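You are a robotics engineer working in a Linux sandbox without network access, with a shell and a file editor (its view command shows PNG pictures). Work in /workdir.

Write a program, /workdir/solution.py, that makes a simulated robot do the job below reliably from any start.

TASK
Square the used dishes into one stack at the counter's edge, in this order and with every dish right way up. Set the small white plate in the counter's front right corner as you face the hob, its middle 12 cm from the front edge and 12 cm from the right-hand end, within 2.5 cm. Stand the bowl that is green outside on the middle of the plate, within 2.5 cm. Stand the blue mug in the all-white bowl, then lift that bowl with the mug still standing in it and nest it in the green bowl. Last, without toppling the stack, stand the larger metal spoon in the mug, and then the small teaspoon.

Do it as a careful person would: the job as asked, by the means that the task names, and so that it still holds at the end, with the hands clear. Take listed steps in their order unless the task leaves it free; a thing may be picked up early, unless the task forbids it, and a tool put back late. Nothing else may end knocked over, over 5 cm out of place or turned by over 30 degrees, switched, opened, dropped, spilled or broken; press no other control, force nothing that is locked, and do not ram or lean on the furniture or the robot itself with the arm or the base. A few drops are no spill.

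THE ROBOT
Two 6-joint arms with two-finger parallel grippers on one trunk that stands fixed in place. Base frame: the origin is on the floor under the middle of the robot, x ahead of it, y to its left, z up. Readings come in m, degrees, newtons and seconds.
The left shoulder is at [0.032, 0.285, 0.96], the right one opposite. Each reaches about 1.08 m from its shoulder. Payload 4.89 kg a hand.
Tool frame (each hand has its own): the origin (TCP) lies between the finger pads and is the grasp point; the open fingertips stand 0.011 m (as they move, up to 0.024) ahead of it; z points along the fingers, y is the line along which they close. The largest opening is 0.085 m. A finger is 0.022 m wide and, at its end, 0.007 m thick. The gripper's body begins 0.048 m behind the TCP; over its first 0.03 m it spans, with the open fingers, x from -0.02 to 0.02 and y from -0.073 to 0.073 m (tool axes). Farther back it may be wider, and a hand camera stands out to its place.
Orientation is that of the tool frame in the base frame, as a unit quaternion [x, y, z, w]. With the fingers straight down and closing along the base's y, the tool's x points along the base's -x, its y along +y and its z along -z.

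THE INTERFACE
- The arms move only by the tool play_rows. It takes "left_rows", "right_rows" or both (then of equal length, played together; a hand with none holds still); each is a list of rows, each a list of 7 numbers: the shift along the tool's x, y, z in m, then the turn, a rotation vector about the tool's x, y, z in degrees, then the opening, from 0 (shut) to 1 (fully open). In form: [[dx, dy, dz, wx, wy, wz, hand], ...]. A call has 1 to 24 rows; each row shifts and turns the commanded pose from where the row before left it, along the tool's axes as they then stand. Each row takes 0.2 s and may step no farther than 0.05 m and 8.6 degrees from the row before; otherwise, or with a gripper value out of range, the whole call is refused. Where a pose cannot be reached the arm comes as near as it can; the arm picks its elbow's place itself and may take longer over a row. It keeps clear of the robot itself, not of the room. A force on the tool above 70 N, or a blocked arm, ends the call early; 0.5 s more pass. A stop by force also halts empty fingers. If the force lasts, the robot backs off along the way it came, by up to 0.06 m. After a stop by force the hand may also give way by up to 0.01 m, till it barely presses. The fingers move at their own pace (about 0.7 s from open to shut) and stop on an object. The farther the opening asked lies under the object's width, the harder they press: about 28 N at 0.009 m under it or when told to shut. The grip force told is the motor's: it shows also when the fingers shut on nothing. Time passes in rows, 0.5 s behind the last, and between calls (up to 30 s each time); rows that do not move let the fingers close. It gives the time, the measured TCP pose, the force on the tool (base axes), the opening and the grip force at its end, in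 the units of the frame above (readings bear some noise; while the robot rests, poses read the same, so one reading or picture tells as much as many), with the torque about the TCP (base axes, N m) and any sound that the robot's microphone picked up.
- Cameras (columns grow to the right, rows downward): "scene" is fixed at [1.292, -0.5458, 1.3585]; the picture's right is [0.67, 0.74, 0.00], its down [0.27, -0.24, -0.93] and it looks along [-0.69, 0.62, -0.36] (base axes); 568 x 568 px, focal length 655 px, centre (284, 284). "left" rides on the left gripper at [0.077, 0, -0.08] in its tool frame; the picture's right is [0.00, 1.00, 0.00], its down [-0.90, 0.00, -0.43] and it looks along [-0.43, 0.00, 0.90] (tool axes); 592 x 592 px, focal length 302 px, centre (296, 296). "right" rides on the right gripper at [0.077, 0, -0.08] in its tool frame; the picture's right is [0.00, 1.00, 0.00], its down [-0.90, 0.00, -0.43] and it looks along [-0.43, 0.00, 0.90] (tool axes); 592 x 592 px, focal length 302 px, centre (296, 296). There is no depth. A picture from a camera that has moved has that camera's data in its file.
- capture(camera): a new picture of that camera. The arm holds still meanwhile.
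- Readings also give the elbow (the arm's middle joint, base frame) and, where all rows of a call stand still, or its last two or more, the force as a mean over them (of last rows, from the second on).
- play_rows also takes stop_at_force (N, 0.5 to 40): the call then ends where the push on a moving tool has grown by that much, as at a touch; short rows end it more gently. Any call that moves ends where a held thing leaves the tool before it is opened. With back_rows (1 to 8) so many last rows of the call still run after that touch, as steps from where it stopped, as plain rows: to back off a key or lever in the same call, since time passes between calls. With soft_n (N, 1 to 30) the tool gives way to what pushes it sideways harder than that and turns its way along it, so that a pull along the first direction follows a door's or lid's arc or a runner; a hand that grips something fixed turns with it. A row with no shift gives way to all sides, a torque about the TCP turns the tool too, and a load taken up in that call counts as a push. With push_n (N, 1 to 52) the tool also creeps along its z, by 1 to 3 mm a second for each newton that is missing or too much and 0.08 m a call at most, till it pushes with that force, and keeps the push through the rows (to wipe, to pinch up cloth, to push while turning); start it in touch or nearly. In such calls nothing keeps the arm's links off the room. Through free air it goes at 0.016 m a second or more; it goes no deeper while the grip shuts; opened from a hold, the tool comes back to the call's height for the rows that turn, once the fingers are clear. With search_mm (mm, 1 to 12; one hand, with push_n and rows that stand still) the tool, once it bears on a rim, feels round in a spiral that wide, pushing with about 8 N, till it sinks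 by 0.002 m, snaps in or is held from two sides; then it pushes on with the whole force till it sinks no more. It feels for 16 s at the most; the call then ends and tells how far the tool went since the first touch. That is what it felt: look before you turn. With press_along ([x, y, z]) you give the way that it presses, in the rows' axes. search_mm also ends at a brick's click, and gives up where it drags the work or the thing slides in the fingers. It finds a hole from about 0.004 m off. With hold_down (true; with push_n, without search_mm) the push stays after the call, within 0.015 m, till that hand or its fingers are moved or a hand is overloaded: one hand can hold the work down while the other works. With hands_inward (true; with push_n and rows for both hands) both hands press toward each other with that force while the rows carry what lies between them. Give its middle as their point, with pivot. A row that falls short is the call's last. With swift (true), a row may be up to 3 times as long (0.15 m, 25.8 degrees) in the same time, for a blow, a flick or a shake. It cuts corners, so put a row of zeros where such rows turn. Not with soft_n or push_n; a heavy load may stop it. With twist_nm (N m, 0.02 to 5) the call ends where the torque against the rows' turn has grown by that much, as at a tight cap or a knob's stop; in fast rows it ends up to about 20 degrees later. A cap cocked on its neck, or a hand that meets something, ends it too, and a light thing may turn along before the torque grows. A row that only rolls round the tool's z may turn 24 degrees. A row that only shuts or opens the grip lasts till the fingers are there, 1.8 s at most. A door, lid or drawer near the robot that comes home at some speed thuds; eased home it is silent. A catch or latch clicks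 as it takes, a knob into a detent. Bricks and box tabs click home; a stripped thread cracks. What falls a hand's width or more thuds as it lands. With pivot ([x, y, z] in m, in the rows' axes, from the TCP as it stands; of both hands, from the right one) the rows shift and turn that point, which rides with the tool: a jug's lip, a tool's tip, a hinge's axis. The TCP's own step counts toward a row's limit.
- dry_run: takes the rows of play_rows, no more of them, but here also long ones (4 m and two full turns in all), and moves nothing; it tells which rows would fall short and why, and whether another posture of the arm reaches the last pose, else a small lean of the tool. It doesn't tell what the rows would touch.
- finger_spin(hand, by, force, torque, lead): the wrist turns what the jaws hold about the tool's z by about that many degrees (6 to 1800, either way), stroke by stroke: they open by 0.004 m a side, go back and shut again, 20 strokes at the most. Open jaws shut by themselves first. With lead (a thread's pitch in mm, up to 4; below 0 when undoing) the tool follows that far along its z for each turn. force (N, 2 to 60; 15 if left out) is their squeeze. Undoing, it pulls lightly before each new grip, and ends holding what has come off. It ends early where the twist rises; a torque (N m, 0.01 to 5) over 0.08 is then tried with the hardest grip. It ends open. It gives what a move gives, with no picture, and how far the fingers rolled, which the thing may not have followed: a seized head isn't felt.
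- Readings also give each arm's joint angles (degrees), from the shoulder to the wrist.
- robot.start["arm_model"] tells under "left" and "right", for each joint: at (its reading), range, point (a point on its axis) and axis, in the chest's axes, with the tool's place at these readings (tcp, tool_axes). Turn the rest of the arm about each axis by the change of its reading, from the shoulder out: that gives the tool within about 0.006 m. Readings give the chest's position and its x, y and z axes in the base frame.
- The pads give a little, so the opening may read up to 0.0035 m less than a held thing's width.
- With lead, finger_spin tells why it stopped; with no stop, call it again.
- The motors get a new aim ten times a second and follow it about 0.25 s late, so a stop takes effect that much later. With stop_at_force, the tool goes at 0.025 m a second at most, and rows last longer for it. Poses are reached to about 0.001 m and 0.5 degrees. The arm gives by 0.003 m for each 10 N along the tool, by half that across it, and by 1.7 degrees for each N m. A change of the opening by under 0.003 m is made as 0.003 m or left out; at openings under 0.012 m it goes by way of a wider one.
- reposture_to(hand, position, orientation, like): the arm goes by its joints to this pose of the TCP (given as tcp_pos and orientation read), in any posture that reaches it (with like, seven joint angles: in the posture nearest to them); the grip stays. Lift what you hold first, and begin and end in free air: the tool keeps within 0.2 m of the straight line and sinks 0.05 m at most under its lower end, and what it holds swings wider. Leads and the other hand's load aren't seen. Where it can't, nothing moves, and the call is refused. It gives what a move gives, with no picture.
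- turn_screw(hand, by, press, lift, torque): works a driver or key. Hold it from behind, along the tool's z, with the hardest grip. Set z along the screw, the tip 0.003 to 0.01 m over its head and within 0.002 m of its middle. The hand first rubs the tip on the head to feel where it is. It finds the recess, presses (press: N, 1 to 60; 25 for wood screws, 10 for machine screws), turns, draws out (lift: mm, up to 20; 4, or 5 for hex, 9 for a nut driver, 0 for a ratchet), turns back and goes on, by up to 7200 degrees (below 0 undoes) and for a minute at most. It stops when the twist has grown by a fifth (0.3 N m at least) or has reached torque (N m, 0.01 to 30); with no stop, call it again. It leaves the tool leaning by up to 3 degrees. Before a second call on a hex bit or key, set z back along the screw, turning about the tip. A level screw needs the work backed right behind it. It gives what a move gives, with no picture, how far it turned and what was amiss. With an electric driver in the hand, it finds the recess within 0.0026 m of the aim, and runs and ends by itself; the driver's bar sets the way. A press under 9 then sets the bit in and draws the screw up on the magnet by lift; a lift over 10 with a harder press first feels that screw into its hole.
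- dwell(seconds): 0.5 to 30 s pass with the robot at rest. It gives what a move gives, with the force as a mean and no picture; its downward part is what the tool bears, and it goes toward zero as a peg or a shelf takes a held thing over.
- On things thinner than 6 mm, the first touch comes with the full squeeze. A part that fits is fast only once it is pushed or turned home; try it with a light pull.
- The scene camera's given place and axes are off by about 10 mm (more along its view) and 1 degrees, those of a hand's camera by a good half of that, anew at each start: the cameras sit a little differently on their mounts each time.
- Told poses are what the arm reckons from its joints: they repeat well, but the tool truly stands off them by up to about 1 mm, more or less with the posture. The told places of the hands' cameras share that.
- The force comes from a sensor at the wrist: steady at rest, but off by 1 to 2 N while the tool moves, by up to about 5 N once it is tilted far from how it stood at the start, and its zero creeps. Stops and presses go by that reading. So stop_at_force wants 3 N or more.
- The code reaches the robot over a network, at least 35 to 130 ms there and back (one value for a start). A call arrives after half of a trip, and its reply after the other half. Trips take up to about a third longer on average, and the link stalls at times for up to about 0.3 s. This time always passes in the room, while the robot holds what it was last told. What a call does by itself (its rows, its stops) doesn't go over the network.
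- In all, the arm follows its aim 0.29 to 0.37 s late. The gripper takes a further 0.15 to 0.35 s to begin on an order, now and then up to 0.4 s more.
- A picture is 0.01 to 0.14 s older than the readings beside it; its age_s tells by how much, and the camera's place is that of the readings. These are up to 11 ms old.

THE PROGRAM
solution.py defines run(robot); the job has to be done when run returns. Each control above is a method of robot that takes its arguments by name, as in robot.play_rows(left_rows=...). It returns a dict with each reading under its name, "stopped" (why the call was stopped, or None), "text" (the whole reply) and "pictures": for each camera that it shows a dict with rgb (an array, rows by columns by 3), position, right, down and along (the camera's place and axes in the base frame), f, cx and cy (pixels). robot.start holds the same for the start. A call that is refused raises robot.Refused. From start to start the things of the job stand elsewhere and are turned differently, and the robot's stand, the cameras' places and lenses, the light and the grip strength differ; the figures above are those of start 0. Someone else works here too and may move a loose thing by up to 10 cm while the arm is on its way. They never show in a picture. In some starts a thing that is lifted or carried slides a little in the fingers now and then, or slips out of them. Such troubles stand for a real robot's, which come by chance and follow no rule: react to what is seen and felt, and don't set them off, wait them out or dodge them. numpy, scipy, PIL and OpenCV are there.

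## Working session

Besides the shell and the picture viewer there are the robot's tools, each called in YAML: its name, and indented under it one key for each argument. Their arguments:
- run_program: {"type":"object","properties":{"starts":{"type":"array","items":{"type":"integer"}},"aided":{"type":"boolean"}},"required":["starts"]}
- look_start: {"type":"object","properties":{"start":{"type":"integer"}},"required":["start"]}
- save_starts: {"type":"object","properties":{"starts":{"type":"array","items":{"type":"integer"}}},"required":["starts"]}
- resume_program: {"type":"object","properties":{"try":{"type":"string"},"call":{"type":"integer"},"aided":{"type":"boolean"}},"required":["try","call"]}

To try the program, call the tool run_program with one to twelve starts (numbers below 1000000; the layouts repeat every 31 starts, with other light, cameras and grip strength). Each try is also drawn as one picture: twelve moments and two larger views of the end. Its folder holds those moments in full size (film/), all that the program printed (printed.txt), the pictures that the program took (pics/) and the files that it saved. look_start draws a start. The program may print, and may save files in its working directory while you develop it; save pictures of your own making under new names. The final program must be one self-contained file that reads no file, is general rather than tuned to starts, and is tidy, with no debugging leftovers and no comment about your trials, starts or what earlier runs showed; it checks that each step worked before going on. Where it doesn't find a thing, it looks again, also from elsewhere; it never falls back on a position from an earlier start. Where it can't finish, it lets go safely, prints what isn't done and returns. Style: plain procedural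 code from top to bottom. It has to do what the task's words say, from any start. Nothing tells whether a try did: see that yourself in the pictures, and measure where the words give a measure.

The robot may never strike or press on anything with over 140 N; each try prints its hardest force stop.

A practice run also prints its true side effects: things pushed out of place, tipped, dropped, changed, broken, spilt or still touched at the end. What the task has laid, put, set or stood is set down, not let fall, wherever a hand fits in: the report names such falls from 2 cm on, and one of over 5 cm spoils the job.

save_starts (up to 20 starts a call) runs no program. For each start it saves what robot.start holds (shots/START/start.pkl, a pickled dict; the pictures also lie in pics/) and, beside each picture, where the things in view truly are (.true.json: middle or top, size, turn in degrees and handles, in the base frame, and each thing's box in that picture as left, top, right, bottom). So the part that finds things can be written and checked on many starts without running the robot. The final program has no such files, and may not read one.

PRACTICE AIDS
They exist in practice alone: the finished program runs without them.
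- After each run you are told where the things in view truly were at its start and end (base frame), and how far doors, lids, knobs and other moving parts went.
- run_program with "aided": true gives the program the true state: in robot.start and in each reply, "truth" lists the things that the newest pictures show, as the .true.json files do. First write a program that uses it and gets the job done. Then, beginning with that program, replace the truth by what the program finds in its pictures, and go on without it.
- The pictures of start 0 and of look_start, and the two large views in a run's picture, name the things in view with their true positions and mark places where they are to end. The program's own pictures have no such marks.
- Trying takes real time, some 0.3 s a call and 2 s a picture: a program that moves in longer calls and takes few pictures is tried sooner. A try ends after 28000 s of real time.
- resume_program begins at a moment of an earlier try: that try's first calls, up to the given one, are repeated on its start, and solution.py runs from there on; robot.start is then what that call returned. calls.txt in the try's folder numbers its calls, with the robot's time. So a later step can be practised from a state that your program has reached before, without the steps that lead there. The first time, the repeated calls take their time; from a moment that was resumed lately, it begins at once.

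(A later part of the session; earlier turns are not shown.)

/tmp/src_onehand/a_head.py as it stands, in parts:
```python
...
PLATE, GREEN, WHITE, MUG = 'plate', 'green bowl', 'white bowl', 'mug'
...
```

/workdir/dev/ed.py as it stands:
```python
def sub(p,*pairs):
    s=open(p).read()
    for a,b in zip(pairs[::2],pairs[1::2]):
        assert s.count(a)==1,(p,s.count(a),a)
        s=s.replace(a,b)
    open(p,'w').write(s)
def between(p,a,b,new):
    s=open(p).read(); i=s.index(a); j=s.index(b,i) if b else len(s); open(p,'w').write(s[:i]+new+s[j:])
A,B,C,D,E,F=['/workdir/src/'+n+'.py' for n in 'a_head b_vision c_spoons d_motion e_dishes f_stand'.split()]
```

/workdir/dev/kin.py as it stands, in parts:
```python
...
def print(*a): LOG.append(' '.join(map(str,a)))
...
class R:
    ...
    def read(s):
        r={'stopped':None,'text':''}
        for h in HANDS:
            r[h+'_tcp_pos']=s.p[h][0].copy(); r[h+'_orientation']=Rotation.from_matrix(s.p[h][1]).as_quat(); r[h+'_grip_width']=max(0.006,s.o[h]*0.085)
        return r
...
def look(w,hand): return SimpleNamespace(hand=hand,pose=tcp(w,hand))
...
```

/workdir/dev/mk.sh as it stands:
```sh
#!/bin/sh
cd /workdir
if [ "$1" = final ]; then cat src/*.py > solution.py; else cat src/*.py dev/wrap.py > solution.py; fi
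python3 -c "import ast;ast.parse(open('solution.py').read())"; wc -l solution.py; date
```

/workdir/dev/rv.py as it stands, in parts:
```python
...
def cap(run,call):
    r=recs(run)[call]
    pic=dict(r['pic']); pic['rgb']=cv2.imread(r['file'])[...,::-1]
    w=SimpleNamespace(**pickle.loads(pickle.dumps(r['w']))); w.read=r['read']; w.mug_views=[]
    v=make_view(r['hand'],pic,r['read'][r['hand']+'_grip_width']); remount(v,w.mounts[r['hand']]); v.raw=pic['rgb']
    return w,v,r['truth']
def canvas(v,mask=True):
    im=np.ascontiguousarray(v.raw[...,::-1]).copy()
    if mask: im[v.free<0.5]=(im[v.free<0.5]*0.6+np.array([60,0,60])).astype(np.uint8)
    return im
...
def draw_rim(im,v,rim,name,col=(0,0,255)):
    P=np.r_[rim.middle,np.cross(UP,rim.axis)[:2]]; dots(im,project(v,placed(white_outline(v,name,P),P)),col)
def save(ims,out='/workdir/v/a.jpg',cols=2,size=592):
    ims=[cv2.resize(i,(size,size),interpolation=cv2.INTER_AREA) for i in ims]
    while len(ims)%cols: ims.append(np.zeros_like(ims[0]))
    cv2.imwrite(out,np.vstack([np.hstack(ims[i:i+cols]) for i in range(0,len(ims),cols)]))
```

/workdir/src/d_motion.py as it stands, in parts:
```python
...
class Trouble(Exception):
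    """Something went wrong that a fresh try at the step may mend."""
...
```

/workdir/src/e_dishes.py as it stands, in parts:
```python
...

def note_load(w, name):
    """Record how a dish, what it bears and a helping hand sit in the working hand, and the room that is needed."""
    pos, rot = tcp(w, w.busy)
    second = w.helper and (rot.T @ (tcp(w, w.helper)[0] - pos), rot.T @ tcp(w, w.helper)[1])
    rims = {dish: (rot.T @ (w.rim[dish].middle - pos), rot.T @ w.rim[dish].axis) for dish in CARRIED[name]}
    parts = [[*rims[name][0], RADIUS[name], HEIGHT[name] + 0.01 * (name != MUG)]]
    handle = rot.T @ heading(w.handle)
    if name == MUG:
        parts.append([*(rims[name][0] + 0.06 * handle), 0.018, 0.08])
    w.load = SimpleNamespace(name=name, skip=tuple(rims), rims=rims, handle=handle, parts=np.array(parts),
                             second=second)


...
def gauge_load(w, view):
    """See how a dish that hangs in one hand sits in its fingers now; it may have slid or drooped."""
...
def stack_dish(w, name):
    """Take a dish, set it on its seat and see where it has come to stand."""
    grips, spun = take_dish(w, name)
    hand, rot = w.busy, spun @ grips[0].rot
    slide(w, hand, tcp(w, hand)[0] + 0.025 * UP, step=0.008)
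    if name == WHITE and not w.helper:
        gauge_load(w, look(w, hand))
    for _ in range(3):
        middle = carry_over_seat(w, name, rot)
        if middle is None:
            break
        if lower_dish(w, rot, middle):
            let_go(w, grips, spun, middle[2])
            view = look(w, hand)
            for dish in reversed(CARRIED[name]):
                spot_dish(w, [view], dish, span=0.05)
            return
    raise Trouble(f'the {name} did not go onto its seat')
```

run_program:
  starts: [13,31,32,33,34,35]
  aided: true

```text
start 13: the program ran to its end; ended at 414 s after 177 calls; force stops 0; side effects: none; picture: runs/029_start13/film.png
truly, at the start (base frame, m): side plate middle [0.557, -0.142, 0.92], turned -175.0 degrees; counter front strip top [0.535, 0.7, 0.91], turned -90.0 degrees; scrap bowl middle [0.7, 0.14, 0.944], turned -90.0 degrees; mug middle [0.839, -0.358, 0.957], turned -159.0 degrees; cereal bowl middle [0.494, 0.155, 0.944], turned -36.0 degrees; spoon middle [0.548, 0.533, 0.919], turned 49.0 degrees; teaspoon middle [0.472, 0.374, 0.917], turned 158.0 degrees
truly, at the end (base frame, m): side plate middle [0.522, -0.278, 0.92], turned -174.0 degrees; counter front strip top [0.535, 0.7, 0.91], turned -90.0 degrees; scrap bowl middle [0.522, -0.275, 0.95], turned -93.0 degrees; mug middle [0.511, -0.282, 1.001], turned -162.0 degrees; cereal bowl middle [0.522, -0.275, 0.975], turned -39.0 degrees; spoon middle [0.52, -0.304, 1.033], turned 75.0 degrees; teaspoon middle [0.551, -0.301, 1.024], turned 132.0 degrees
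truly, parts that move: front right knob turns from 0 (shut) to 240 (open) degrees: 0 at the start, 0 to 0 on the way, 0 at the end; top utensil unit drawer slides from 0 (shut) to 475 (open) mm: 0 at the start, 0 to 0 on the way, 0 at the end; back right knob turns from 0 (shut) to 240 (open) degrees: 0 at the start, 0 to 0 on the way, 0 at the end; oven temperature dial turns from 0 (shut) to 260 (open) degrees: 0 at the start, 0 to 0 on the way, 0 at the end; warming knob turns from 0 (shut) to 240 (open) degrees: 0 at the start, 0 to 0 on the way, 0 at the end; back left knob turns from 0 (shut) to 240 (open) degrees: 0 at the start, 0 to 0 on the way, 0 at the end
Trouble: the green bowl sags in the fingers.
Trouble: the large spoon slipped out of the fingers.
The stack stands in the corner with both spoons in the mug.

start 31: the program ran to its end; ended at 368 s after 148 calls; force stops 0; side effects: none; picture: runs/029_start31/film.png
truly, at the start (base frame, m): side plate middle [0.532, -0.024, 0.92], turned -172.0 degrees; counter front strip top [0.585, 0.7, 0.91], turned -90.0 degrees; scrap bowl middle [0.75, 0.151, 0.944], turned 101.0 degrees; mug middle [0.886, -0.247, 0.957], turned -3.0 degrees; cereal bowl middle [0.565, 0.2, 0.944], turned -90.0 degrees; spoon middle [0.618, 0.637, 0.919], turned 148.0 degrees; teaspoon middle [0.546, 0.396, 0.917], turned 72.0 degrees; front right knob middle [0.76, 0.4, 0.93], turned to 0.0 degrees (shut 0.0, open 240.0)
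truly, at the end (base frame, m): side plate middle [0.571, -0.278, 0.92], turned -172.0 degrees; counter front strip top [0.585, 0.7, 0.91], turned -90.0 degrees; scrap bowl middle [0.571, -0.278, 0.95], turned 101.0 degrees; mug middle [0.584, -0.283, 1.001], turned -8.0 degrees; cereal bowl middle [0.571, -0.279, 0.975], turned -90.0 degrees; spoon middle [0.588, -0.298, 1.035], turned 146.0 degrees; teaspoon middle [0.565, -0.315, 1.025], turned 74.0 degrees
truly, parts that move: front right knob turns from 0 (shut) to 240 (open) degrees: 0 at the start, 0 to 0 on the way, 0 at the end; back right knob turns from 0 (shut) to 240 (open) degrees: 0 at the start, 0 to 0 on the way, 0 at the end; oven temperature dial turns from 0 (shut) to 260 (open) degrees: 0 at the start, 0 to 0 on the way, 0 at the end; warming knob turns from 0 (shut) to 240 (open) degrees: 0 at the start, 0 to 0 on the way, 0 at the end; back left knob turns from 0 (shut) to 240 (open) degrees: 0 at the start, 0 to 0 on the way, 0 at the end; top utensil unit drawer slides from 0 (shut) to 475 (open) mm: 0 at the start, 0 to 0 on the way, 0 at the end; store cupboard door turns from 0 (shut) to 108 (open) degrees: 0 at the start, 0 to 0 on the way, 0 at the end; second utensil unit drawer slides from 0 (shut) to 475 (open) mm: 0 at the start, 0 to 0 on the way, 0 at the end
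The stack stands in the corner with both spoons in the mug.

start 32: the program ran to its end; ended at 350 s after 149 calls; force stops 0; side effects: none; picture: runs/029_start32/film.png
truly, at the start (base frame, m): side plate middle [0.533, -0.076, 0.92], turned -7.0 degrees; counter front strip top [0.535, 0.75, 0.91], turned -90.0 degrees; scrap bowl middle [0.684, 0.271, 0.944], turned -166.0 degrees; mug middle [0.762, -0.284, 0.957], turned -51.0 degrees; cereal bowl middle [0.504, 0.157, 0.944], turned 89.0 degrees; spoon middle [0.503, 0.548, 0.919], turned 178.0 degrees; teaspoon middle [0.542, 0.437, 0.917], turned 42.0 degrees; front right knob middle [0.71, 0.45, 0.93], turned to 0.0 degrees (shut 0.0, open 240.0); back right knob middle [0.71, 0.56, 0.93], turned to 0.0 degrees (shut 0.0, open 240.0)
truly, at the end (base frame, m): side plate middle [0.522, -0.227, 0.92], turned -7.0 degrees; counter front strip top [0.535, 0.75, 0.91], turned -90.0 degrees; scrap bowl middle [0.522, -0.225, 0.95], turned -165.0 degrees; mug middle [0.536, -0.229, 1.002], turned -17.0 degrees; cereal bowl middle [0.524, -0.225, 0.975], turned 90.0 degrees; spoon middle [0.547, -0.228, 1.038], turned 155.0 degrees; teaspoon middle [0.527, -0.254, 1.03], turned 114.0 degrees
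truly, parts that move: front right knob turns from 0 (shut) to 240 (open) degrees: 0 at the start, 0 to 0 on the way, 0 at the end; back right knob turns from 0 (shut) to 240 (open) degrees: 0 at the start, 0 to 0 on the way, 0 at the end; oven temperature dial turns from 0 (shut) to 260 (open) degrees: 0 at the start, 0 to 0 on the way, 0 at the end; warming knob turns from 0 (shut) to 240 (open) degrees: 0 at the start, 0 to 0 on the way, 0 at the end; top utensil unit drawer slides from 0 (shut) to 475 (open) mm: 0 at the start, 0 to 0 on the way, 0 at the end; second utensil unit drawer slides from 0 (shut) to 475 (open) mm: 0 at the start, 0 to 0 on the way, 0 at the end; back left knob turns from 0 (shut) to 240 (open) degrees: 0 at the start, 0 to 0 on the way, 0 at the end
Trouble: something is in the way of the plate.
The stack stands in the corner with both spoons in the mug.

start 33: the program ran to its end; ended at 342 s after 143 calls; force stops 0; side effects: none; picture: runs/029_start33/film.png
truly, at the start (base frame, m): side plate middle [0.535, -0.07, 0.92], turned -90.0 degrees; counter front strip top [0.535, 0.65, 0.91], turned -90.0 degrees; scrap bowl middle [0.716, 0.149, 0.944], turned -176.0 degrees; mug middle [0.684, -0.395, 0.957], turned 73.0 degrees; cereal bowl middle [0.515, 0.15, 0.944], turned -90.0 degrees; spoon middle [0.496, 0.541, 0.919], turned 82.0 degrees; teaspoon middle [0.595, 0.437, 0.917], turned 111.0 degrees
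truly, at the end (base frame, m): side plate middle [0.521, -0.325, 0.92], turned -90.0 degrees; counter front strip top [0.535, 0.65, 0.91], turned -90.0 degrees; scrap bowl middle [0.521, -0.324, 0.95], turned -178.0 degrees; mug middle [0.532, -0.32, 1.002], turned 35.0 degrees; cereal bowl middle [0.52, -0.323, 0.975], turned -90.0 degrees; spoon middle [0.55, -0.338, 1.034], turned 160.0 degrees; teaspoon middle [0.533, -0.362, 1.026], turned 128.0 degrees; back left knob middle [0.71, 0.84, 0.93], turned to 0.0 degrees (shut 0.0, open 240.0)
truly, parts that move: back left knob turns from 0 (shut) to 240 (open) degrees: 0 at the start, 0 to 0 on the way, 0 at the end; front right knob turns from 0 (shut) to 240 (open) degrees: 0 at the start, 0 to 0 on the way, 0 at the end; top utensil unit drawer slides from 0 (shut) to 475 (open) mm: 0 at the start, 0 to 0 on the way, 0 at the end; back right knob turns from 0 (shut) to 240 (open) degrees: 0 at the start, 0 to 0 on the way, 0 at the end; oven temperature dial turns from 0 (shut) to 260 (open) degrees: 0 at the start, 0 to 0 on the way, 0 at the end; warming knob turns from 0 (shut) to 240 (open) degrees: 0 at the start, 0 to 0 on the way, 0 at the end; oven mode dial turns from 0 (shut) to 270 (open) degrees: 0 at the start, 0 to 0 on the way, 0 at the end
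The stack stands in the corner with both spoons in the mug.

start 34: the program ran to its end; ended at 349 s after 143 calls; force stops 0; side effects: none; picture: runs/029_start34/film.png
truly, at the start (base frame, m): side plate middle [0.517, -0.024, 0.92], turned 78.0 degrees; counter front strip top [0.535, 0.75, 0.91], turned -90.0 degrees; scrap bowl middle [0.7, 0.19, 0.944], turned -90.0 degrees; mug middle [0.781, -0.189, 0.957], turned -14.0 degrees; cereal bowl middle [0.46, 0.214, 0.944], turned 80.0 degrees; spoon middle [0.476, 0.505, 0.919], turned 176.0 degrees; teaspoon middle [0.567, 0.394, 0.917], turned -36.0 degrees
truly, at the end (base frame, m): side plate middle [0.519, -0.223, 0.92], turned 79.0 degrees; counter front strip top [0.535, 0.75, 0.91], turned -90.0 degrees; scrap bowl middle [0.518, -0.223, 0.95], turned -89.0 degrees; mug middle [0.53, -0.229, 1.001], turned -14.0 degrees; cereal bowl middle [0.518, -0.224, 0.975], turned 80.0 degrees; spoon middle [0.528, -0.248, 1.034], turned 125.0 degrees; teaspoon middle [0.491, -0.252, 1.024], turned 51.0 degrees; oven mode dial middle [0.393, 0.92, 0.816], turned to 0.0 degrees (shut 0.0, open 270.0); warming knob middle [0.71, 0.75, 0.93], turned to 0.0 degrees (shut 0.0, open 240.0); oven temperature dial middle [0.393, 0.58, 0.816], turned to 0.0 degrees (shut 0.0, open 260.0)
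truly, parts that move: oven mode dial turns from 0 (shut) to 270 (open) degrees: 0 at the start, 0 to 0 on the way, 0 at the end; oven temperature dial turns from 0 (shut) to 260 (open) degrees: 0 at the start, 0 to 0 on the way, 0 at the end; warming knob turns from 0 (shut) to 240 (open) degrees: 0 at the start, 0 to 0 on the way, 0 at the end; front right knob turns from 0 (shut) to 240 (open) degrees: 0 at the start, 0 to 0 on the way, 0 at the end; top utensil unit drawer slides from 0 (shut) to 475 (open) mm: 0 at the start, 0 to 0 on the way, 0 at the end; back right knob turns from 0 (shut) to 240 (open) degrees: 0 at the start, 0 to 0 on the way, 0 at the end; store cupboard door turns from 0 (shut) to 108 (open) degrees: 0 at the start, 0 to 0 on the way, 0 at the end; second utensil unit drawer slides from 0 (shut) to 475 (open) mm: 0 at the start, 0 to 0 on the way, 0 at the end
The stack stands in the corner with both spoons in the mug.

start 35: the program ran to its end; ended at 358 s after 148 calls; force stops 0; side effects: none; picture: runs/029_start35/film.png
truly, at the start (base frame, m): side plate middle [0.497, -0.073, 0.92], turned -6.0 degrees; counter front strip top [0.535, 0.7, 0.91], turned -90.0 degrees; scrap bowl middle [0.7, 0.14, 0.944], turned -90.0 degrees; mug middle [0.875, -0.257, 0.957], turned -9.0 degrees; cereal bowl middle [0.527, 0.177, 0.944], turned -175.0 degrees; spoon middle [0.51, 0.485, 0.919], turned 178.0 degrees; teaspoon middle [0.466, 0.306, 0.917], turned 13.0 degrees
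truly, at the end (base frame, m): side plate middle [0.525, -0.277, 0.92], turned -5.0 degrees; scrap bowl middle [0.526, -0.276, 0.95], turned -88.0 degrees; mug middle [0.541, -0.281, 1.001], turned -5.0 degrees; cereal bowl middle [0.529, -0.277, 0.975], turned -172.0 degrees; spoon middle [0.551, -0.29, 1.037], turned 167.0 degrees; teaspoon middle [0.534, -0.312, 1.026], turned 89.0 degrees
truly, parts that move: oven mode dial turns from 0 (shut) to 270 (open) degrees: 0 at the start, 0 to 0 on the way, 0 at the end; front right knob turns from 0 (shut) to 240 (open) degrees: 0 at the start, 0 to 0 on the way, 0 at the end; top utensil unit drawer slides from 0 (shut) to 475 (open) mm: 0 at the start, 0 to 0 on the way, 0 at the end; back right knob turns from 0 (shut) to 240 (open) degrees: 0 at the start, 0 to 0 on the way, 0 at the end; oven temperature dial turns from 0 (shut) to 260 (open) degrees: 0 at the start, 0 to 0 on the way, 0 at the end; warming knob turns from 0 (shut) to 240 (open) degrees: 0 at the start, 0 to 0 on the way, 0 at the end; back left knob turns from 0 (shut) to 240 (open) degrees: 0 at the start, 0 to 0 on the way, 0 at the end; store cupboard door turns from 0 (shut) to 108 (open) degrees: 0 at the start, 0 to 0 on the way, 0 at the end
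The stack stands in the corner with both spoons in the mug.
```

```bash
cd /workdir; sed -i "17s/r\[h+'_grip_width'\]/r[h+'_wrist_force']=[0,0,0]; r[h+'_grip_width']/" dev/kin.py; awk '/PLAN green/{f=1} f{print} /PLAN mug/{if(f) exit}' runs/029_start13/log.txt | cut -c1-165 | head -40; for r in runs/029_*; do awk '/PLAN white/{f=1} f{print} /PLAN large/{if(f) exit}' $r/log.txt | grep -A4 "gauge white" | cut -c1-130 | grep -v "spot green" | head -3; done
```

```text
[36] PLAN green bowl [('right', -100, 170)] spin 0 handle 204
[38] spot green bowl True sup [0.98] [700.8 140.5 978.5] tilt 0.0 err[0.8 0.5 0.5] T(yaw -90 tilt 0) 
[39]    . right n15 [0.6853, 0.0534, 1.0233] F [0.5, 0.1, 0.5] w 0.0268 gf 0.0 
[40] spot green bowl True sup [1.0] [700.8 140.8 978.5] tilt 0.2 err[0.8 0.8 0.5] T(yaw -90 tilt 0) 
[41]    . right n9 [0.688, 0.0679, 0.9819] F [0.4, -0.1, 0.0] w 0.0268 gf 0.1 
[42]    . right n3 [0.6882, 0.0679, 0.9812] F [0.8, -0.6, -0.2] w 0.0036 gf 19.6 
[43]    . right n7 [0.6882, 0.0681, 1.0066] F [0.4, 0.5, -4.3] w 0.0036 gf 20.0 
[43] route right zmax 1.038 zmed 1.026 n 34
[44]    . right n24 [0.517, -0.3324, 1.0255] F [0.3, 0.0, -2.5] w 0.0056 gf 21.9 
[45]    . right n2 [0.5097, -0.3507, 1.0255] F [0.2, 0.0, -3.0] w 0.0056 gf 22.0 
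[46]    . right n4 [0.5083, -0.3507, 1.0267] F [0.6, -0.3, -3.3] w 0.0056 gf 22.0 
[47] PRINT Trouble: the green bowl sags in the fingers.
[47] route right zmax 1.057 zmed 1.050 n 33
[48]    . right n24 [0.6837, 0.0498, 1.0449] F [0.8, 0.5, -2.7] w 0.0068 gf 22.0 
[49]    . right n3 [0.6896, 0.0616, 1.0171] F [0.5, -0.2, -2.8] w 0.0068 gf 22.9 
[50]    . right n10 [0.6872, 0.061, 0.9891] F [1.4, 0.0, -1.3] w 0.0048 gf 20.8 in row 10 (right hand): TOUCH; the
[51]    . right n3 [0.6866, 0.0615, 0.9892] F [1.2, -0.1, 0.0] w 0.0268 gf 0.0 
[55] MOVED scrap bowl [ 519. -286.  960.] -> [702. 143. 944.] tilt 0
[55] spot green bowl True sup [0.35, 0.44, 0.41, 0.96, 0.94, 0.36, 1.0] [702.4 143.3 978.5] tilt 0.3 err[0.4 0.3 0.5] T(yaw -91 tilt 0) 
[55] PLAN green bowl [('right', -130, 140)] spin 0 handle 204
[57] spot green bowl True sup [1.0] [702.3 143.  978.5] tilt 0.3 err[ 0.3 -0.   0.5] T(yaw -91 tilt 0) 
[58]    . right n14 [0.6452, 0.0749, 1.0239] F [0.3, -0.4, -0.6] w 0.0268 gf 0.0 
[59] spot green bowl True sup [0.99] [703.1 143.1 978.5] tilt 0.3 err[1.1 0.1 0.5] T(yaw -91 tilt 0) 
[60]    . right n9 [0.6552, 0.0864, 0.9817] F [0.4, 0.3, -0.2] w 0.0268 gf 0.1 
[61]    . right n3 [0.6554, 0.0865, 0.9817] F [0.4, -0.2, 0.5] w 0.0052 gf 21.9 
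[62]    . right n7 [0.6551, 0.0859, 1.0072] F [1.1, -0.2, -4.6] w 0.0052 gf 21.7 
[62] route right zmax 1.038 zmed 1.027 n 34
[63]    . right n24 [0.4812, -0.3149, 1.0259] F [0.3, 0.1, -3.9] w 0.0052 gf 21.4 
[64]    . right n2 [0.4732, -0.3324, 1.0257] F [0.2, 0.5, -3.5] w 0.0052 gf 21.4 
[65]    . right n4 [0.4742, -0.3334, 1.0268] F [0.8, 0.8, -3.6] w 0.0052 gf 21.7 
[66] gauge green bowl sup [0.85, 0.85, 0.37, 0.0, 0.0, 0.0] [-1.4 68.6 33.2] tilt 1.4 err[ 0.9 -1.2  0. ] T(yaw -94 tilt 1)
[66] spot plate True sup [1.0] [ 521.7 -277.7  930.5] tilt 0.3 err[-0.3  0.3  0.5] T(yaw -174 tilt 0) 
[67]    . right n11 [0.4721, -0.3342, 0.9921] F [-0.1, 0.8, -3.2] w 0.0052 gf 21.2 in row 11 (right hand): TOUCH; the
[68]    . right n3 [0.4721, -0.3342, 0.9921] F [-0.3, 0.3, -0.7] w 0.0268 gf 0.1 
[71] MOVED scrap bowl [ 523. -275.  985.] -> [ 522. -275.  950.] tilt 0
[71] spot green bowl True sup [1.0] [ 522.9 -275.1  984.5] tilt 0.7 err[ 0.9 -0.1  0.5] T(yaw -93 tilt 0) 
[71] PLAN mug [('right', 130, -140)] spin 0 handle 204
[101] gauge white bowl sup [] [-0.6 68.6 29.7] tilt 0.2 err[-1.3 -0.8 -0.2] T(yaw -38 tilt 1)
[102]    . left n20 [0.4975, -0.2035, 1.0151] F [-0.5, 2.0, -2.1] w 0.0048 gf 20.6 in row 20 (right hand): TOUCH; the
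[102]    . right n20 [0.548, -0.3457, 1.0156] F [0.8, -0.8, -0.8] w 0.004 gf 19.6 in row 20 (right hand): TOUCH; the
[84] gauge white bowl sup [] [-0.5 69.2 29.4] tilt 0.3 err[-0.9  0.  -1.1] T(yaw -90 tilt 2)
[85]    . left n20 [0.5836, -0.2048, 1.0162] F [-0.4, 2.9, -4.0] w 0.0044 gf 22.8 in row 20 (right hand): TOUCH; the
[85]    . right n20 [0.5571, -0.3519, 1.0138] F [0.9, -0.9, -0.3] w 0.0036 gf 21.8 in row 20 (right hand): TOUCH; the
[92] gauge white bowl sup [] [-0.3 68.7 29.5] tilt 0.9 err[ 0.5 -1.2 -1.4] T(yaw 90 tilt 2)
[93]    . left n20 [0.5595, -0.1599, 1.0157] F [0.3, -0.9, -4.9] w 0.0045 gf 33.0 in row 20 (right hand): TOUCH; the
[93]    . right n20 [0.4857, -0.2898, 1.0129] F [-0.2, -0.8, 0.6] w 0.0035 gf 32.2 in row 20 (right hand): TOUCH; the
[82] gauge white bowl sup [] [ 0.5 68.5 29.6] tilt 0.5 err[ 1.3 -0.9 -0.4] T(yaw -92 tilt 2)
[83]    . left n20 [0.4991, -0.2519, 1.0177] F [-3.2, 0.5, -3.4] w 0.0064 gf 42.6 in row 20 (right hand): TOUCH; the
[83]    . right n20 [0.5486, -0.3935, 1.0155] F [4.5, 0.7, -3.4] w 0.0056 gf 41.7 in row 20 (right hand): TOUCH; the
[86] gauge white bowl sup [] [-0.5 68.9 29. ] tilt 1.0 err[-0.3 -1.4 -0.9] T(yaw 80 tilt 2)
[87]    . left n19 [0.5451, -0.1537, 1.0184] F [0.2, 1.8, -4.4] w 0.0044 gf 30.4 in row 19 (right hand): TOUCH; the
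[87]    . right n19 [0.4916, -0.2936, 1.0137] F [1.1, -1.2, 0.2] w 0.0036 gf 29.4 in row 19 (right hand): TOUCH; the
[82] gauge white bowl sup [] [ 0.9 68.8 30. ] tilt 0.2 err[-0.1 -1.7 -2.2] T(yaw -175 tilt 2)
[83]    . left n19 [0.539, -0.203, 1.0167] F [-2.1, 2.8, -5.2] w 0.0056 gf 37.7 in row 19 (right hand): TOUCH; the
[83]    . right n19 [0.5138, -0.3508, 1.0142] F [1.6, -1.0, 1.9] w 0.0049 gf 37.8 in row 19 (right hand): TOUCH; the
```

```bash
cd /workdir; cat > /tmp/t.py <<'E'
exec(open('/workdir/dev/rv.py').read())
w,v,T=cap('029_start13',47)
print(T['scrap bowl'])
try: gauge_load(w,v)
except Trouble as e: print(e)
r=w.rim[GREEN]; print(r.middle*1000, np.degrees(np.arccos(r.axis[2])), (r.middle-0.034*r.axis)*1000)
im=canvas(v,False); draw_rim(im,v,r,GREEN); save([im],cols=1,size=500)
E
python3 /tmp/t.py
```

```text
{'name': 'scrap bowl', 'centre': [0.519, -0.286, 0.96], 'size': [0.15, 0.148, 0.068], 'yaw': -89.0, 'tilt': 17, 'foot_top_z': [0.902, 1.018]}
the green bowl sags in the fingers
[ 520.6 -277.8  994.3] 17.301296753189355 [ 518.7 -287.8  961.8]
```

View /workdir/v/a.jpg

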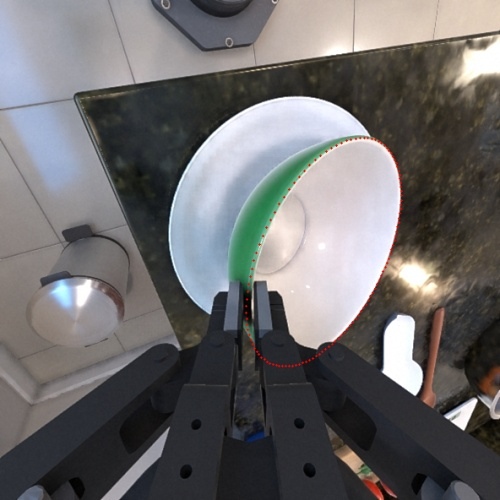

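```bash
cd /workdir; python3 - <<'E'
exec(open('/workdir/dev/ed.py').read())
sub(E,"""        note_load(w, name)
    if w.rim[name].axis[2] < np.cos(np.radians(14)):
        raise Trouble(f'the {name} sags in the fingers')
""","""        note_load(w, name)
""","""        gauge_load(w, look(w, hand))
    for _ in range(3):""","""        gauge_load(w, look(w, hand))
        if w.rim[name].axis[2] < np.cos(np.radians(14)):
            raise Trouble(f'the {name} sags in the fingers')
    for _ in range(3):""")
E
sh dev/mk.sh; python3 dev/kin.py 0 6 2>&1 | tail -8
```

```text
1567 solution.py
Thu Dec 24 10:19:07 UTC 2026
5 rows 1160 bad 1 5s ['p:l170/-15', 'g:l150/0', 'm:r-140/15', 'w:r-100l90/0'] [('left', 173, -30), ('left', 113, -90)] [] 0 
```

run_program:
  starts: [36,37,38,39,40,41,43,44]
  aided: true

```text
start 36: the program ran to its end; ended at 358 s after 148 calls; force stops 0; side effects: none; picture: runs/030_start36/film.png
truly, at the start (base frame, m): side plate middle [0.535, -0.07, 0.92], turned -90.0 degrees; counter front strip top [0.535, 0.65, 0.91], turned -90.0 degrees; scrap bowl middle [0.7, 0.09, 0.944], turned -90.0 degrees; mug middle [0.714, -0.323, 0.957], turned 46.0 degrees; cereal bowl middle [0.515, 0.15, 0.944], turned -90.0 degrees; spoon middle [0.593, 0.541, 0.919], turned 141.0 degrees; teaspoon middle [0.655, 0.324, 0.917], turned -84.0 degrees
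truly, at the end (base frame, m): side plate middle [0.52, -0.324, 0.92], turned -91.0 degrees; counter front strip top [0.535, 0.65, 0.91], turned -90.0 degrees; scrap bowl middle [0.519, -0.324, 0.95], turned -89.0 degrees; mug middle [0.532, -0.318, 1.0], turned 32.0 degrees; cereal bowl middle [0.519, -0.323, 0.975], turned -89.0 degrees; spoon middle [0.536, -0.351, 1.032], turned 134.0 degrees; teaspoon middle [0.511, -0.362, 1.025], turned 83.0 degrees; back left knob middle [0.71, 0.84, 0.93], turned to 0.0 degrees (shut 0.0, open 240.0)
truly, parts that move: back left knob turns from 0 (shut) to 240 (open) degrees: 0 at the start, 0 to 0 on the way, 0 at the end; front right knob turns from 0 (shut) to 240 (open) degrees: 0 at the start, 0 to 0 on the way, 0 at the end; back right knob turns from 0 (shut) to 240 (open) degrees: 0 at the start, 0 to 0 on the way, 0 at the end; top utensil unit drawer slides from 0 (shut) to 475 (open) mm: 0 at the start, 0 to 0 on the way, 0 at the end; oven temperature dial turns from 0 (shut) to 260 (open) degrees: 0 at the start, 0 to 0 on the way, 0 at the end; warming knob turns from 0 (shut) to 240 (open) degrees: 0 at the start, 0 to 0 on the way, 0 at the end; oven mode dial turns from 0 (shut) to 270 (open) degrees: 0 at the start, 0 to 0 on the way, 0 at the end; front left knob turns from 0 (shut) to 240 (open) degrees: 0 at the start, 0 to 0 on the way, 0 at the end
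The stack stands in the corner with both spoons in the mug.

start 37: the program ran to its end; ended at 391 s after 158 calls; force stops 0; side effects: none; picture: runs/030_start37/film.png
truly, at the start (base frame, m): side plate middle [0.544, -0.108, 0.92], turned -171.0 degrees; counter front strip top [0.585, 0.65, 0.91], turned -90.0 degrees; scrap bowl middle [0.75, 0.155, 0.944], turned -103.0 degrees; mug middle [0.96, -0.371, 0.957], turned -44.0 degrees; cereal bowl middle [0.527, 0.333, 0.944], turned -76.0 degrees; spoon middle [0.641, 0.515, 0.919], turned -152.0 degrees; teaspoon middle [0.69, 0.361, 0.917], turned -75.0 degrees
truly, at the end (base frame, m): side plate middle [0.575, -0.33, 0.92], turned -170.0 degrees; counter front strip top [0.585, 0.65, 0.91], turned -90.0 degrees; scrap bowl middle [0.573, -0.329, 0.95], turned -101.0 degrees; mug middle [0.585, -0.334, 1.001], turned -11.0 degrees; cereal bowl middle [0.574, -0.328, 0.975], turned -77.0 degrees; spoon middle [0.593, -0.342, 1.035], turned 158.0 degrees; teaspoon middle [0.567, -0.367, 1.023], turned 77.0 degrees; oven mode dial middle [0.443, 0.82, 0.816], turned to 0.0 degrees (shut 0.0, open 270.0)
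truly, parts that move: oven mode dial turns from 0 (shut) to 270 (open) degrees: 0 at the start, 0 to 0 on the way, 0 at the end; front right knob turns from 0 (shut) to 240 (open) degrees: 0 at the start, 0 to 0 on the way, 0 at the end; back right knob turns from 0 (shut) to 240 (open) degrees: 0 at the start, 0 to 0 on the way, 0 at the end; oven temperature dial turns from 0 (shut) to 260 (open) degrees: 0 at the start, 0 to 0 on the way, 0 at the end; warming knob turns from 0 (shut) to 240 (open) degrees: 0 at the start, 0 to 0 on the way, 0 at the end; back left knob turns from 0 (shut) to 240 (open) degrees: 0 at the start, 0 to 0 on the way, 0 at the end; store cupboard door turns from 0 (shut) to 108 (open) degrees: 0 at the start, 0 to 0 on the way, 0 at the end; top utensil unit drawer slides from 0 (shut) to 475 (open) mm: 0 at the start, 0 to 0 on the way, 0 at the end
The stack stands in the corner with both spoons in the mug.

start 38: the program ran to its end; ended at 399 s after 164 calls; force stops 0; side effects: none; picture: runs/030_start38/film.png
truly, at the start (base frame, m): side plate middle [0.573, -0.115, 0.92], turned 97.0 degrees; counter front strip top [0.535, 0.7, 0.91], turned -90.0 degrees; scrap bowl middle [0.675, 0.255, 0.944], turned -174.0 degrees; mug middle [0.753, -0.261, 0.957], turned 103.0 degrees; cereal bowl middle [0.488, 0.135, 0.944], turned 164.0 degrees; spoon middle [0.527, 0.529, 0.919], turned -111.0 degrees; teaspoon middle [0.452, 0.301, 0.917], turned -37.0 degrees; front right knob middle [0.71, 0.4, 0.93], turned to 0.0 degrees (shut 0.0, open 240.0); back right knob middle [0.71, 0.51, 0.93], turned to 0.0 degrees (shut 0.0, open 240.0)
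truly, at the end (base frame, m): side plate middle [0.52, -0.273, 0.92], turned 97.0 degrees; counter front strip top [0.535, 0.7, 0.91], turned -90.0 degrees; scrap bowl middle [0.519, -0.273, 0.95], turned -174.0 degrees; mug middle [0.506, -0.269, 1.001], turned 143.0 degrees; cereal bowl middle [0.518, -0.274, 0.975], turned 161.0 degrees; spoon middle [0.538, -0.303, 1.034], turned 136.0 degrees; teaspoon middle [0.508, -0.313, 1.024], turned 61.0 degrees
truly, parts that move: front right knob turns from 0 (shut) to 240 (open) degrees: 0 at the start, 0 to 0 on the way, 0 at the end; back right knob turns from 0 (shut) to 240 (open) degrees: 0 at the start, 0 to 0 on the way, 0 at the end; back left knob turns from 0 (shut) to 240 (open) degrees: 0 at the start, 0 to 0 on the way, 0 at the end; oven temperature dial turns from 0 (shut) to 260 (open) degrees: 0 at the start, 0 to 0 on the way, 0 at the end; warming knob turns from 0 (shut) to 240 (open) degrees: 0 at the start, 0 to 0 on the way, 0 at the end; top utensil unit drawer slides from 0 (shut) to 475 (open) mm: 0 at the start, 0 to 0 on the way, 0 at the end; second utensil unit drawer slides from 0 (shut) to 475 (open) mm: 0 at the start, 0 to 0 on the way, 0 at the end; kitchen scale tare button slides from 0 (shut) to 2 (open) mm: -0 at the start, -0 to -0 on the way, -0 at the end
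Trouble: the large spoon slipped out of the fingers.
The stack stands in the corner with both spoons in the mug.

start 39: the program ran to its end; ended at 385 s after 170 calls; force stops 0; side effects: spoon was dropped, not set down; picture: runs/030_start39/film.png
truly, at the start (base frame, m): side plate middle [0.551, -0.148, 0.92], turned 173.0 degrees; counter front strip top [0.535, 0.7, 0.91], turned -90.0 degrees; scrap bowl middle [0.7, 0.14, 0.944], turned -90.0 degrees; mug middle [0.818, -0.279, 0.957], turned -149.0 degrees; cereal bowl middle [0.578, 0.332, 0.944], turned 84.0 degrees; spoon middle [0.512, 0.558, 0.919], turned 12.0 degrees; teaspoon middle [0.471, 0.45, 0.917], turned 178.0 degrees
truly, at the end (base frame, m): side plate middle [0.52, -0.276, 0.92], turned 167.0 degrees; counter front strip top [0.535, 0.7, 0.91], turned -90.0 degrees; scrap bowl middle [0.52, -0.278, 0.95], turned -92.0 degrees; mug middle [0.514, -0.287, 1.0], turned -136.0 degrees; cereal bowl middle [0.524, -0.277, 0.975], turned 84.0 degrees; spoon middle [0.639, -0.329, 0.92], turned 73.0 degrees; teaspoon middle [0.471, 0.45, 0.917], turned 178.0 degrees
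truly, parts that move: front right knob turns from 0 (shut) to 240 (open) degrees: 0 at the start, 0 to 0 on the way, 0 at the end; top utensil unit drawer slides from 0 (shut) to 475 (open) mm: 0 at the start, 0 to 0 on the way, 0 at the end; back right knob turns from 0 (shut) to 240 (open) degrees: 0 at the start, 0 to 0 on the way, 0 at the end; oven temperature dial turns from 0 (shut) to 260 (open) degrees: 0 at the start, 0 to 0 on the way, 0 at the end; warming knob turns from 0 (shut) to 240 (open) degrees: 0 at the start, 0 to 0 on the way, 0 at the end; back left knob turns from 0 (shut) to 240 (open) degrees: 0 at the start, 0 to 0 on the way, 0 at the end; oven door turns from 0 (shut) to 88 (open) degrees: -0 at the start, -0 to -0 on the way, -0 at the end
Trouble: something is in the way of the plate.
Trouble: the green bowl slipped out of the fingers.
Trouble: the large spoon slipped out of the fingers.
Trouble: the large spoon does not go into the mug.
Trouble: the left arm has no way to go.
Trouble: the left arm has no way to go.
Trouble: the left arm has no way to go.
Trouble: the left arm has no way to go.
Trouble: the left arm has no way to go.
Not done: the large spoon in the mug; the teaspoon in the mug.

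start 40: the program ran to its end; ended at 357 s after 151 calls; force stops 0; side effects: none; picture: runs/030_start40/film.png
truly, at the start (base frame, m): side plate middle [0.44, -0.02, 0.92], turned 92.0 degrees; counter front strip top [0.485, 0.75, 0.91], turned -90.0 degrees; scrap bowl middle [0.65, 0.19, 0.944], turned -90.0 degrees; mug middle [0.876, -0.26, 0.957], turned -76.0 degrees; cereal bowl middle [0.473, 0.194, 0.944], turned 14.0 degrees; spoon middle [0.432, 0.645, 0.919], turned 44.0 degrees; teaspoon middle [0.403, 0.43, 0.917], turned -20.0 degrees; spoon rest middle [0.765, -0.065, 0.924], turned 3.0 degrees
truly, at the end (base frame, m): side plate middle [0.47, -0.223, 0.92], turned 91.0 degrees; counter front strip top [0.485, 0.75, 0.91], turned -90.0 degrees; scrap bowl middle [0.471, -0.221, 0.95], turned -91.0 degrees; mug middle [0.485, -0.223, 1.001], turned -26.0 degrees; cereal bowl middle [0.474, -0.219, 0.975], turned 11.0 degrees; spoon middle [0.497, -0.214, 1.035], turned -176.0 degrees; teaspoon middle [0.488, -0.239, 1.031], turned -178.0 degrees; oven temperature dial middle [0.343, 0.58, 0.816], turned to 0.0 degrees (shut 0.0, open 260.0)
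truly, parts that move: oven temperature dial turns from 0 (shut) to 260 (open) degrees: 0 at the start, 0 to 0 on the way, 0 at the end; front right knob turns from 0 (shut) to 240 (open) degrees: 0 at the start, 0 to 0 on the way, 0 at the end; top utensil unit drawer slides from 0 (shut) to 475 (open) mm: 0 at the start, 0 to 0 on the way, 0 at the end; back right knob turns from 0 (shut) to 240 (open) degrees: 0 at the start, 0 to 0 on the way, 0 at the end; warming knob turns from 0 (shut) to 240 (open) degrees: 0 at the start, 0 to 0 on the way, 0 at the end; back left knob turns from 0 (shut) to 240 (open) degrees: 0 at the start, 0 to 0 on the way, 0 at the end; store cupboard door turns from 0 (shut) to 108 (open) degrees: 0 at the start, 0 to 0 on the way, 0 at the end; second utensil unit drawer slides from 0 (shut) to 475 (open) mm: 0 at the start, 0 to 0 on the way, 0 at the end
The stack stands in the corner with both spoons in the mug.

start 41: the program ran to its end; ended at 351 s after 142 calls; force stops 0; side effects: none; picture: runs/030_start41/film.png
truly, at the start (base frame, m): side plate middle [0.56, -0.101, 0.92], turned 3.0 degrees; counter front strip top [0.535, 0.7, 0.91], turned -90.0 degrees; scrap bowl middle [0.7, 0.14, 0.944], turned -90.0 degrees; mug middle [0.846, -0.326, 0.957], turned -35.0 degrees; cereal bowl middle [0.515, 0.2, 0.944], turned -90.0 degrees; spoon middle [0.58, 0.652, 0.919], turned -27.0 degrees; teaspoon middle [0.522, 0.441, 0.917], turned 131.0 degrees
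truly, at the end (base frame, m): side plate middle [0.52, -0.279, 0.92], turned 4.0 degrees; counter front strip top [0.535, 0.7, 0.91], turned -90.0 degrees; scrap bowl middle [0.521, -0.28, 0.95], turned -90.0 degrees; mug middle [0.535, -0.286, 1.001], turned -20.0 degrees; cereal bowl middle [0.523, -0.281, 0.975], turned -89.0 degrees; spoon middle [0.543, -0.286, 1.038], turned 163.0 degrees; teaspoon middle [0.523, -0.312, 1.029], turned 78.0 degrees
truly, parts that move: front right knob turns from 0 (shut) to 240 (open) degrees: 0 at the start, 0 to 0 on the way, 0 at the end; top utensil unit drawer slides from 0 (shut) to 475 (open) mm: 0 at the start, 0 to 0 on the way, 0 at the end; back right knob turns from 0 (shut) to 240 (open) degrees: 0 at the start, 0 to 0 on the way, 0 at the end; oven temperature dial turns from 0 (shut) to 260 (open) degrees: 0 at the start, 0 to 0 on the way, 0 at the end; warming knob turns from 0 (shut) to 240 (open) degrees: 0 at the start, 0 to 0 on the way, 0 at the end; back left knob turns from 0 (shut) to 240 (open) degrees: 0 at the start, 0 to 0 on the way, 0 at the end; oven mode dial turns from 0 (shut) to 270 (open) degrees: 0 at the start, 0 to 0 on the way, 0 at the end; front left knob turns from 0 (shut) to 240 (open) degrees: 0 at the start, 0 to 0 on the way, 0 at the end
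The stack stands in the corner with both spoons in the mug.

start 43: the program ran to its end; ended at 343 s after 142 calls; force stops 0; side effects: none; picture: runs/030_start43/film.png
truly, at the start (base frame, m): side plate middle [0.51, -0.055, 0.92], turned -6.0 degrees; counter front strip top [0.535, 0.75, 0.91], turned -90.0 degrees; scrap bowl middle [0.698, 0.25, 0.944], turned -108.0 degrees; mug middle [0.795, -0.247, 0.957], turned -46.0 degrees; cereal bowl middle [0.495, 0.179, 0.944], turned -90.0 degrees; spoon middle [0.508, 0.573, 0.919], turned -131.0 degrees; teaspoon middle [0.535, 0.39, 0.917], turned -90.0 degrees
truly, at the end (base frame, m): side plate middle [0.52, -0.226, 0.92], turned -5.0 degrees; counter front strip top [0.535, 0.75, 0.91], turned -90.0 degrees; scrap bowl middle [0.522, -0.223, 0.95], turned -110.0 degrees; mug middle [0.538, -0.227, 1.001], turned -15.0 degrees; cereal bowl middle [0.525, -0.223, 0.975], turned -90.0 degrees; spoon middle [0.545, -0.222, 1.037], turned 169.0 degrees; teaspoon middle [0.532, -0.249, 1.029], turned 77.0 degrees
truly, parts that move: oven temperature dial turns from 0 (shut) to 260 (open) degrees: 0 at the start, 0 to 0 on the way, 0 at the end; warming knob turns from 0 (shut) to 240 (open) degrees: 0 at the start, 0 to 0 on the way, 0 at the end; front right knob turns from 0 (shut) to 240 (open) degrees: 0 at the start, 0 to 0 on the way, 0 at the end; top utensil unit drawer slides from 0 (shut) to 475 (open) mm: 0 at the start, 0 to 0 on the way, 0 at the end; back right knob turns from 0 (shut) to 240 (open) degrees: 0 at the start, 0 to 0 on the way, 0 at the end; second utensil unit drawer slides from 0 (shut) to 475 (open) mm: 0 at the start, 0 to 0 on the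 way, 0 at the end
The stack stands in the corner with both spoons in the mug.

start 44: the program ran to its end; ended at 338 s after 142 calls; force stops 0; side effects: none; picture: runs/030_start44/film.png
truly, at the start (base frame, m): side plate middle [0.557, -0.142, 0.92], turned -175.0 degrees; counter front strip top [0.535, 0.7, 0.91], turned -90.0 degrees; scrap bowl middle [0.7, 0.14, 0.944], turned -90.0 degrees; mug middle [0.839, -0.358, 0.957], turned -159.0 degrees; cereal bowl middle [0.494, 0.155, 0.944], turned -36.0 degrees; spoon middle [0.548, 0.533, 0.919], turned 49.0 degrees; teaspoon middle [0.472, 0.374, 0.917], turned 158.0 degrees
truly, at the end (base frame, m): side plate middle [0.521, -0.276, 0.92], turned -175.0 degrees; counter front strip top [0.535, 0.7, 0.91], turned -90.0 degrees; scrap bowl middle [0.522, -0.275, 0.95], turned -90.0 degrees; mug middle [0.512, -0.28, 1.001], turned -159.0 degrees; cereal bowl middle [0.523, -0.273, 0.975], turned -38.0 degrees; spoon middle [0.534, -0.303, 1.032], turned 94.0 degrees; teaspoon middle [0.559, -0.29, 1.024], turned 135.0 degrees; back left knob middle [0.71, 0.89, 0.93], turned to 0.0 degrees (shut 0.0, open 240.0)
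truly, parts that move: front right knob turns from 0 (shut) to 240 (open) degrees: 0 at the start, 0 to 0 on the way, 0 at the end; top utensil unit drawer slides from 0 (shut) to 475 (open) mm: 0 at the start, 0 to 0 on the way, 0 at the end; back right knob turns from 0 (shut) to 240 (open) degrees: 0 at the start, 0 to 0 on the way, 0 at the end; oven temperature dial turns from 0 (shut) to 260 (open) degrees: 0 at the start, 0 to 0 on the way, 0 at the end; warming knob turns from 0 (shut) to 240 (open) degrees: 0 at the start, 0 to 0 on the way, 0 at the end; back left knob turns from 0 (shut) to 240 (open) degrees: 0 at the start, 0 to 0 on the way, 0 at the end
The stack stands in the corner with both spoons in the mug.
```

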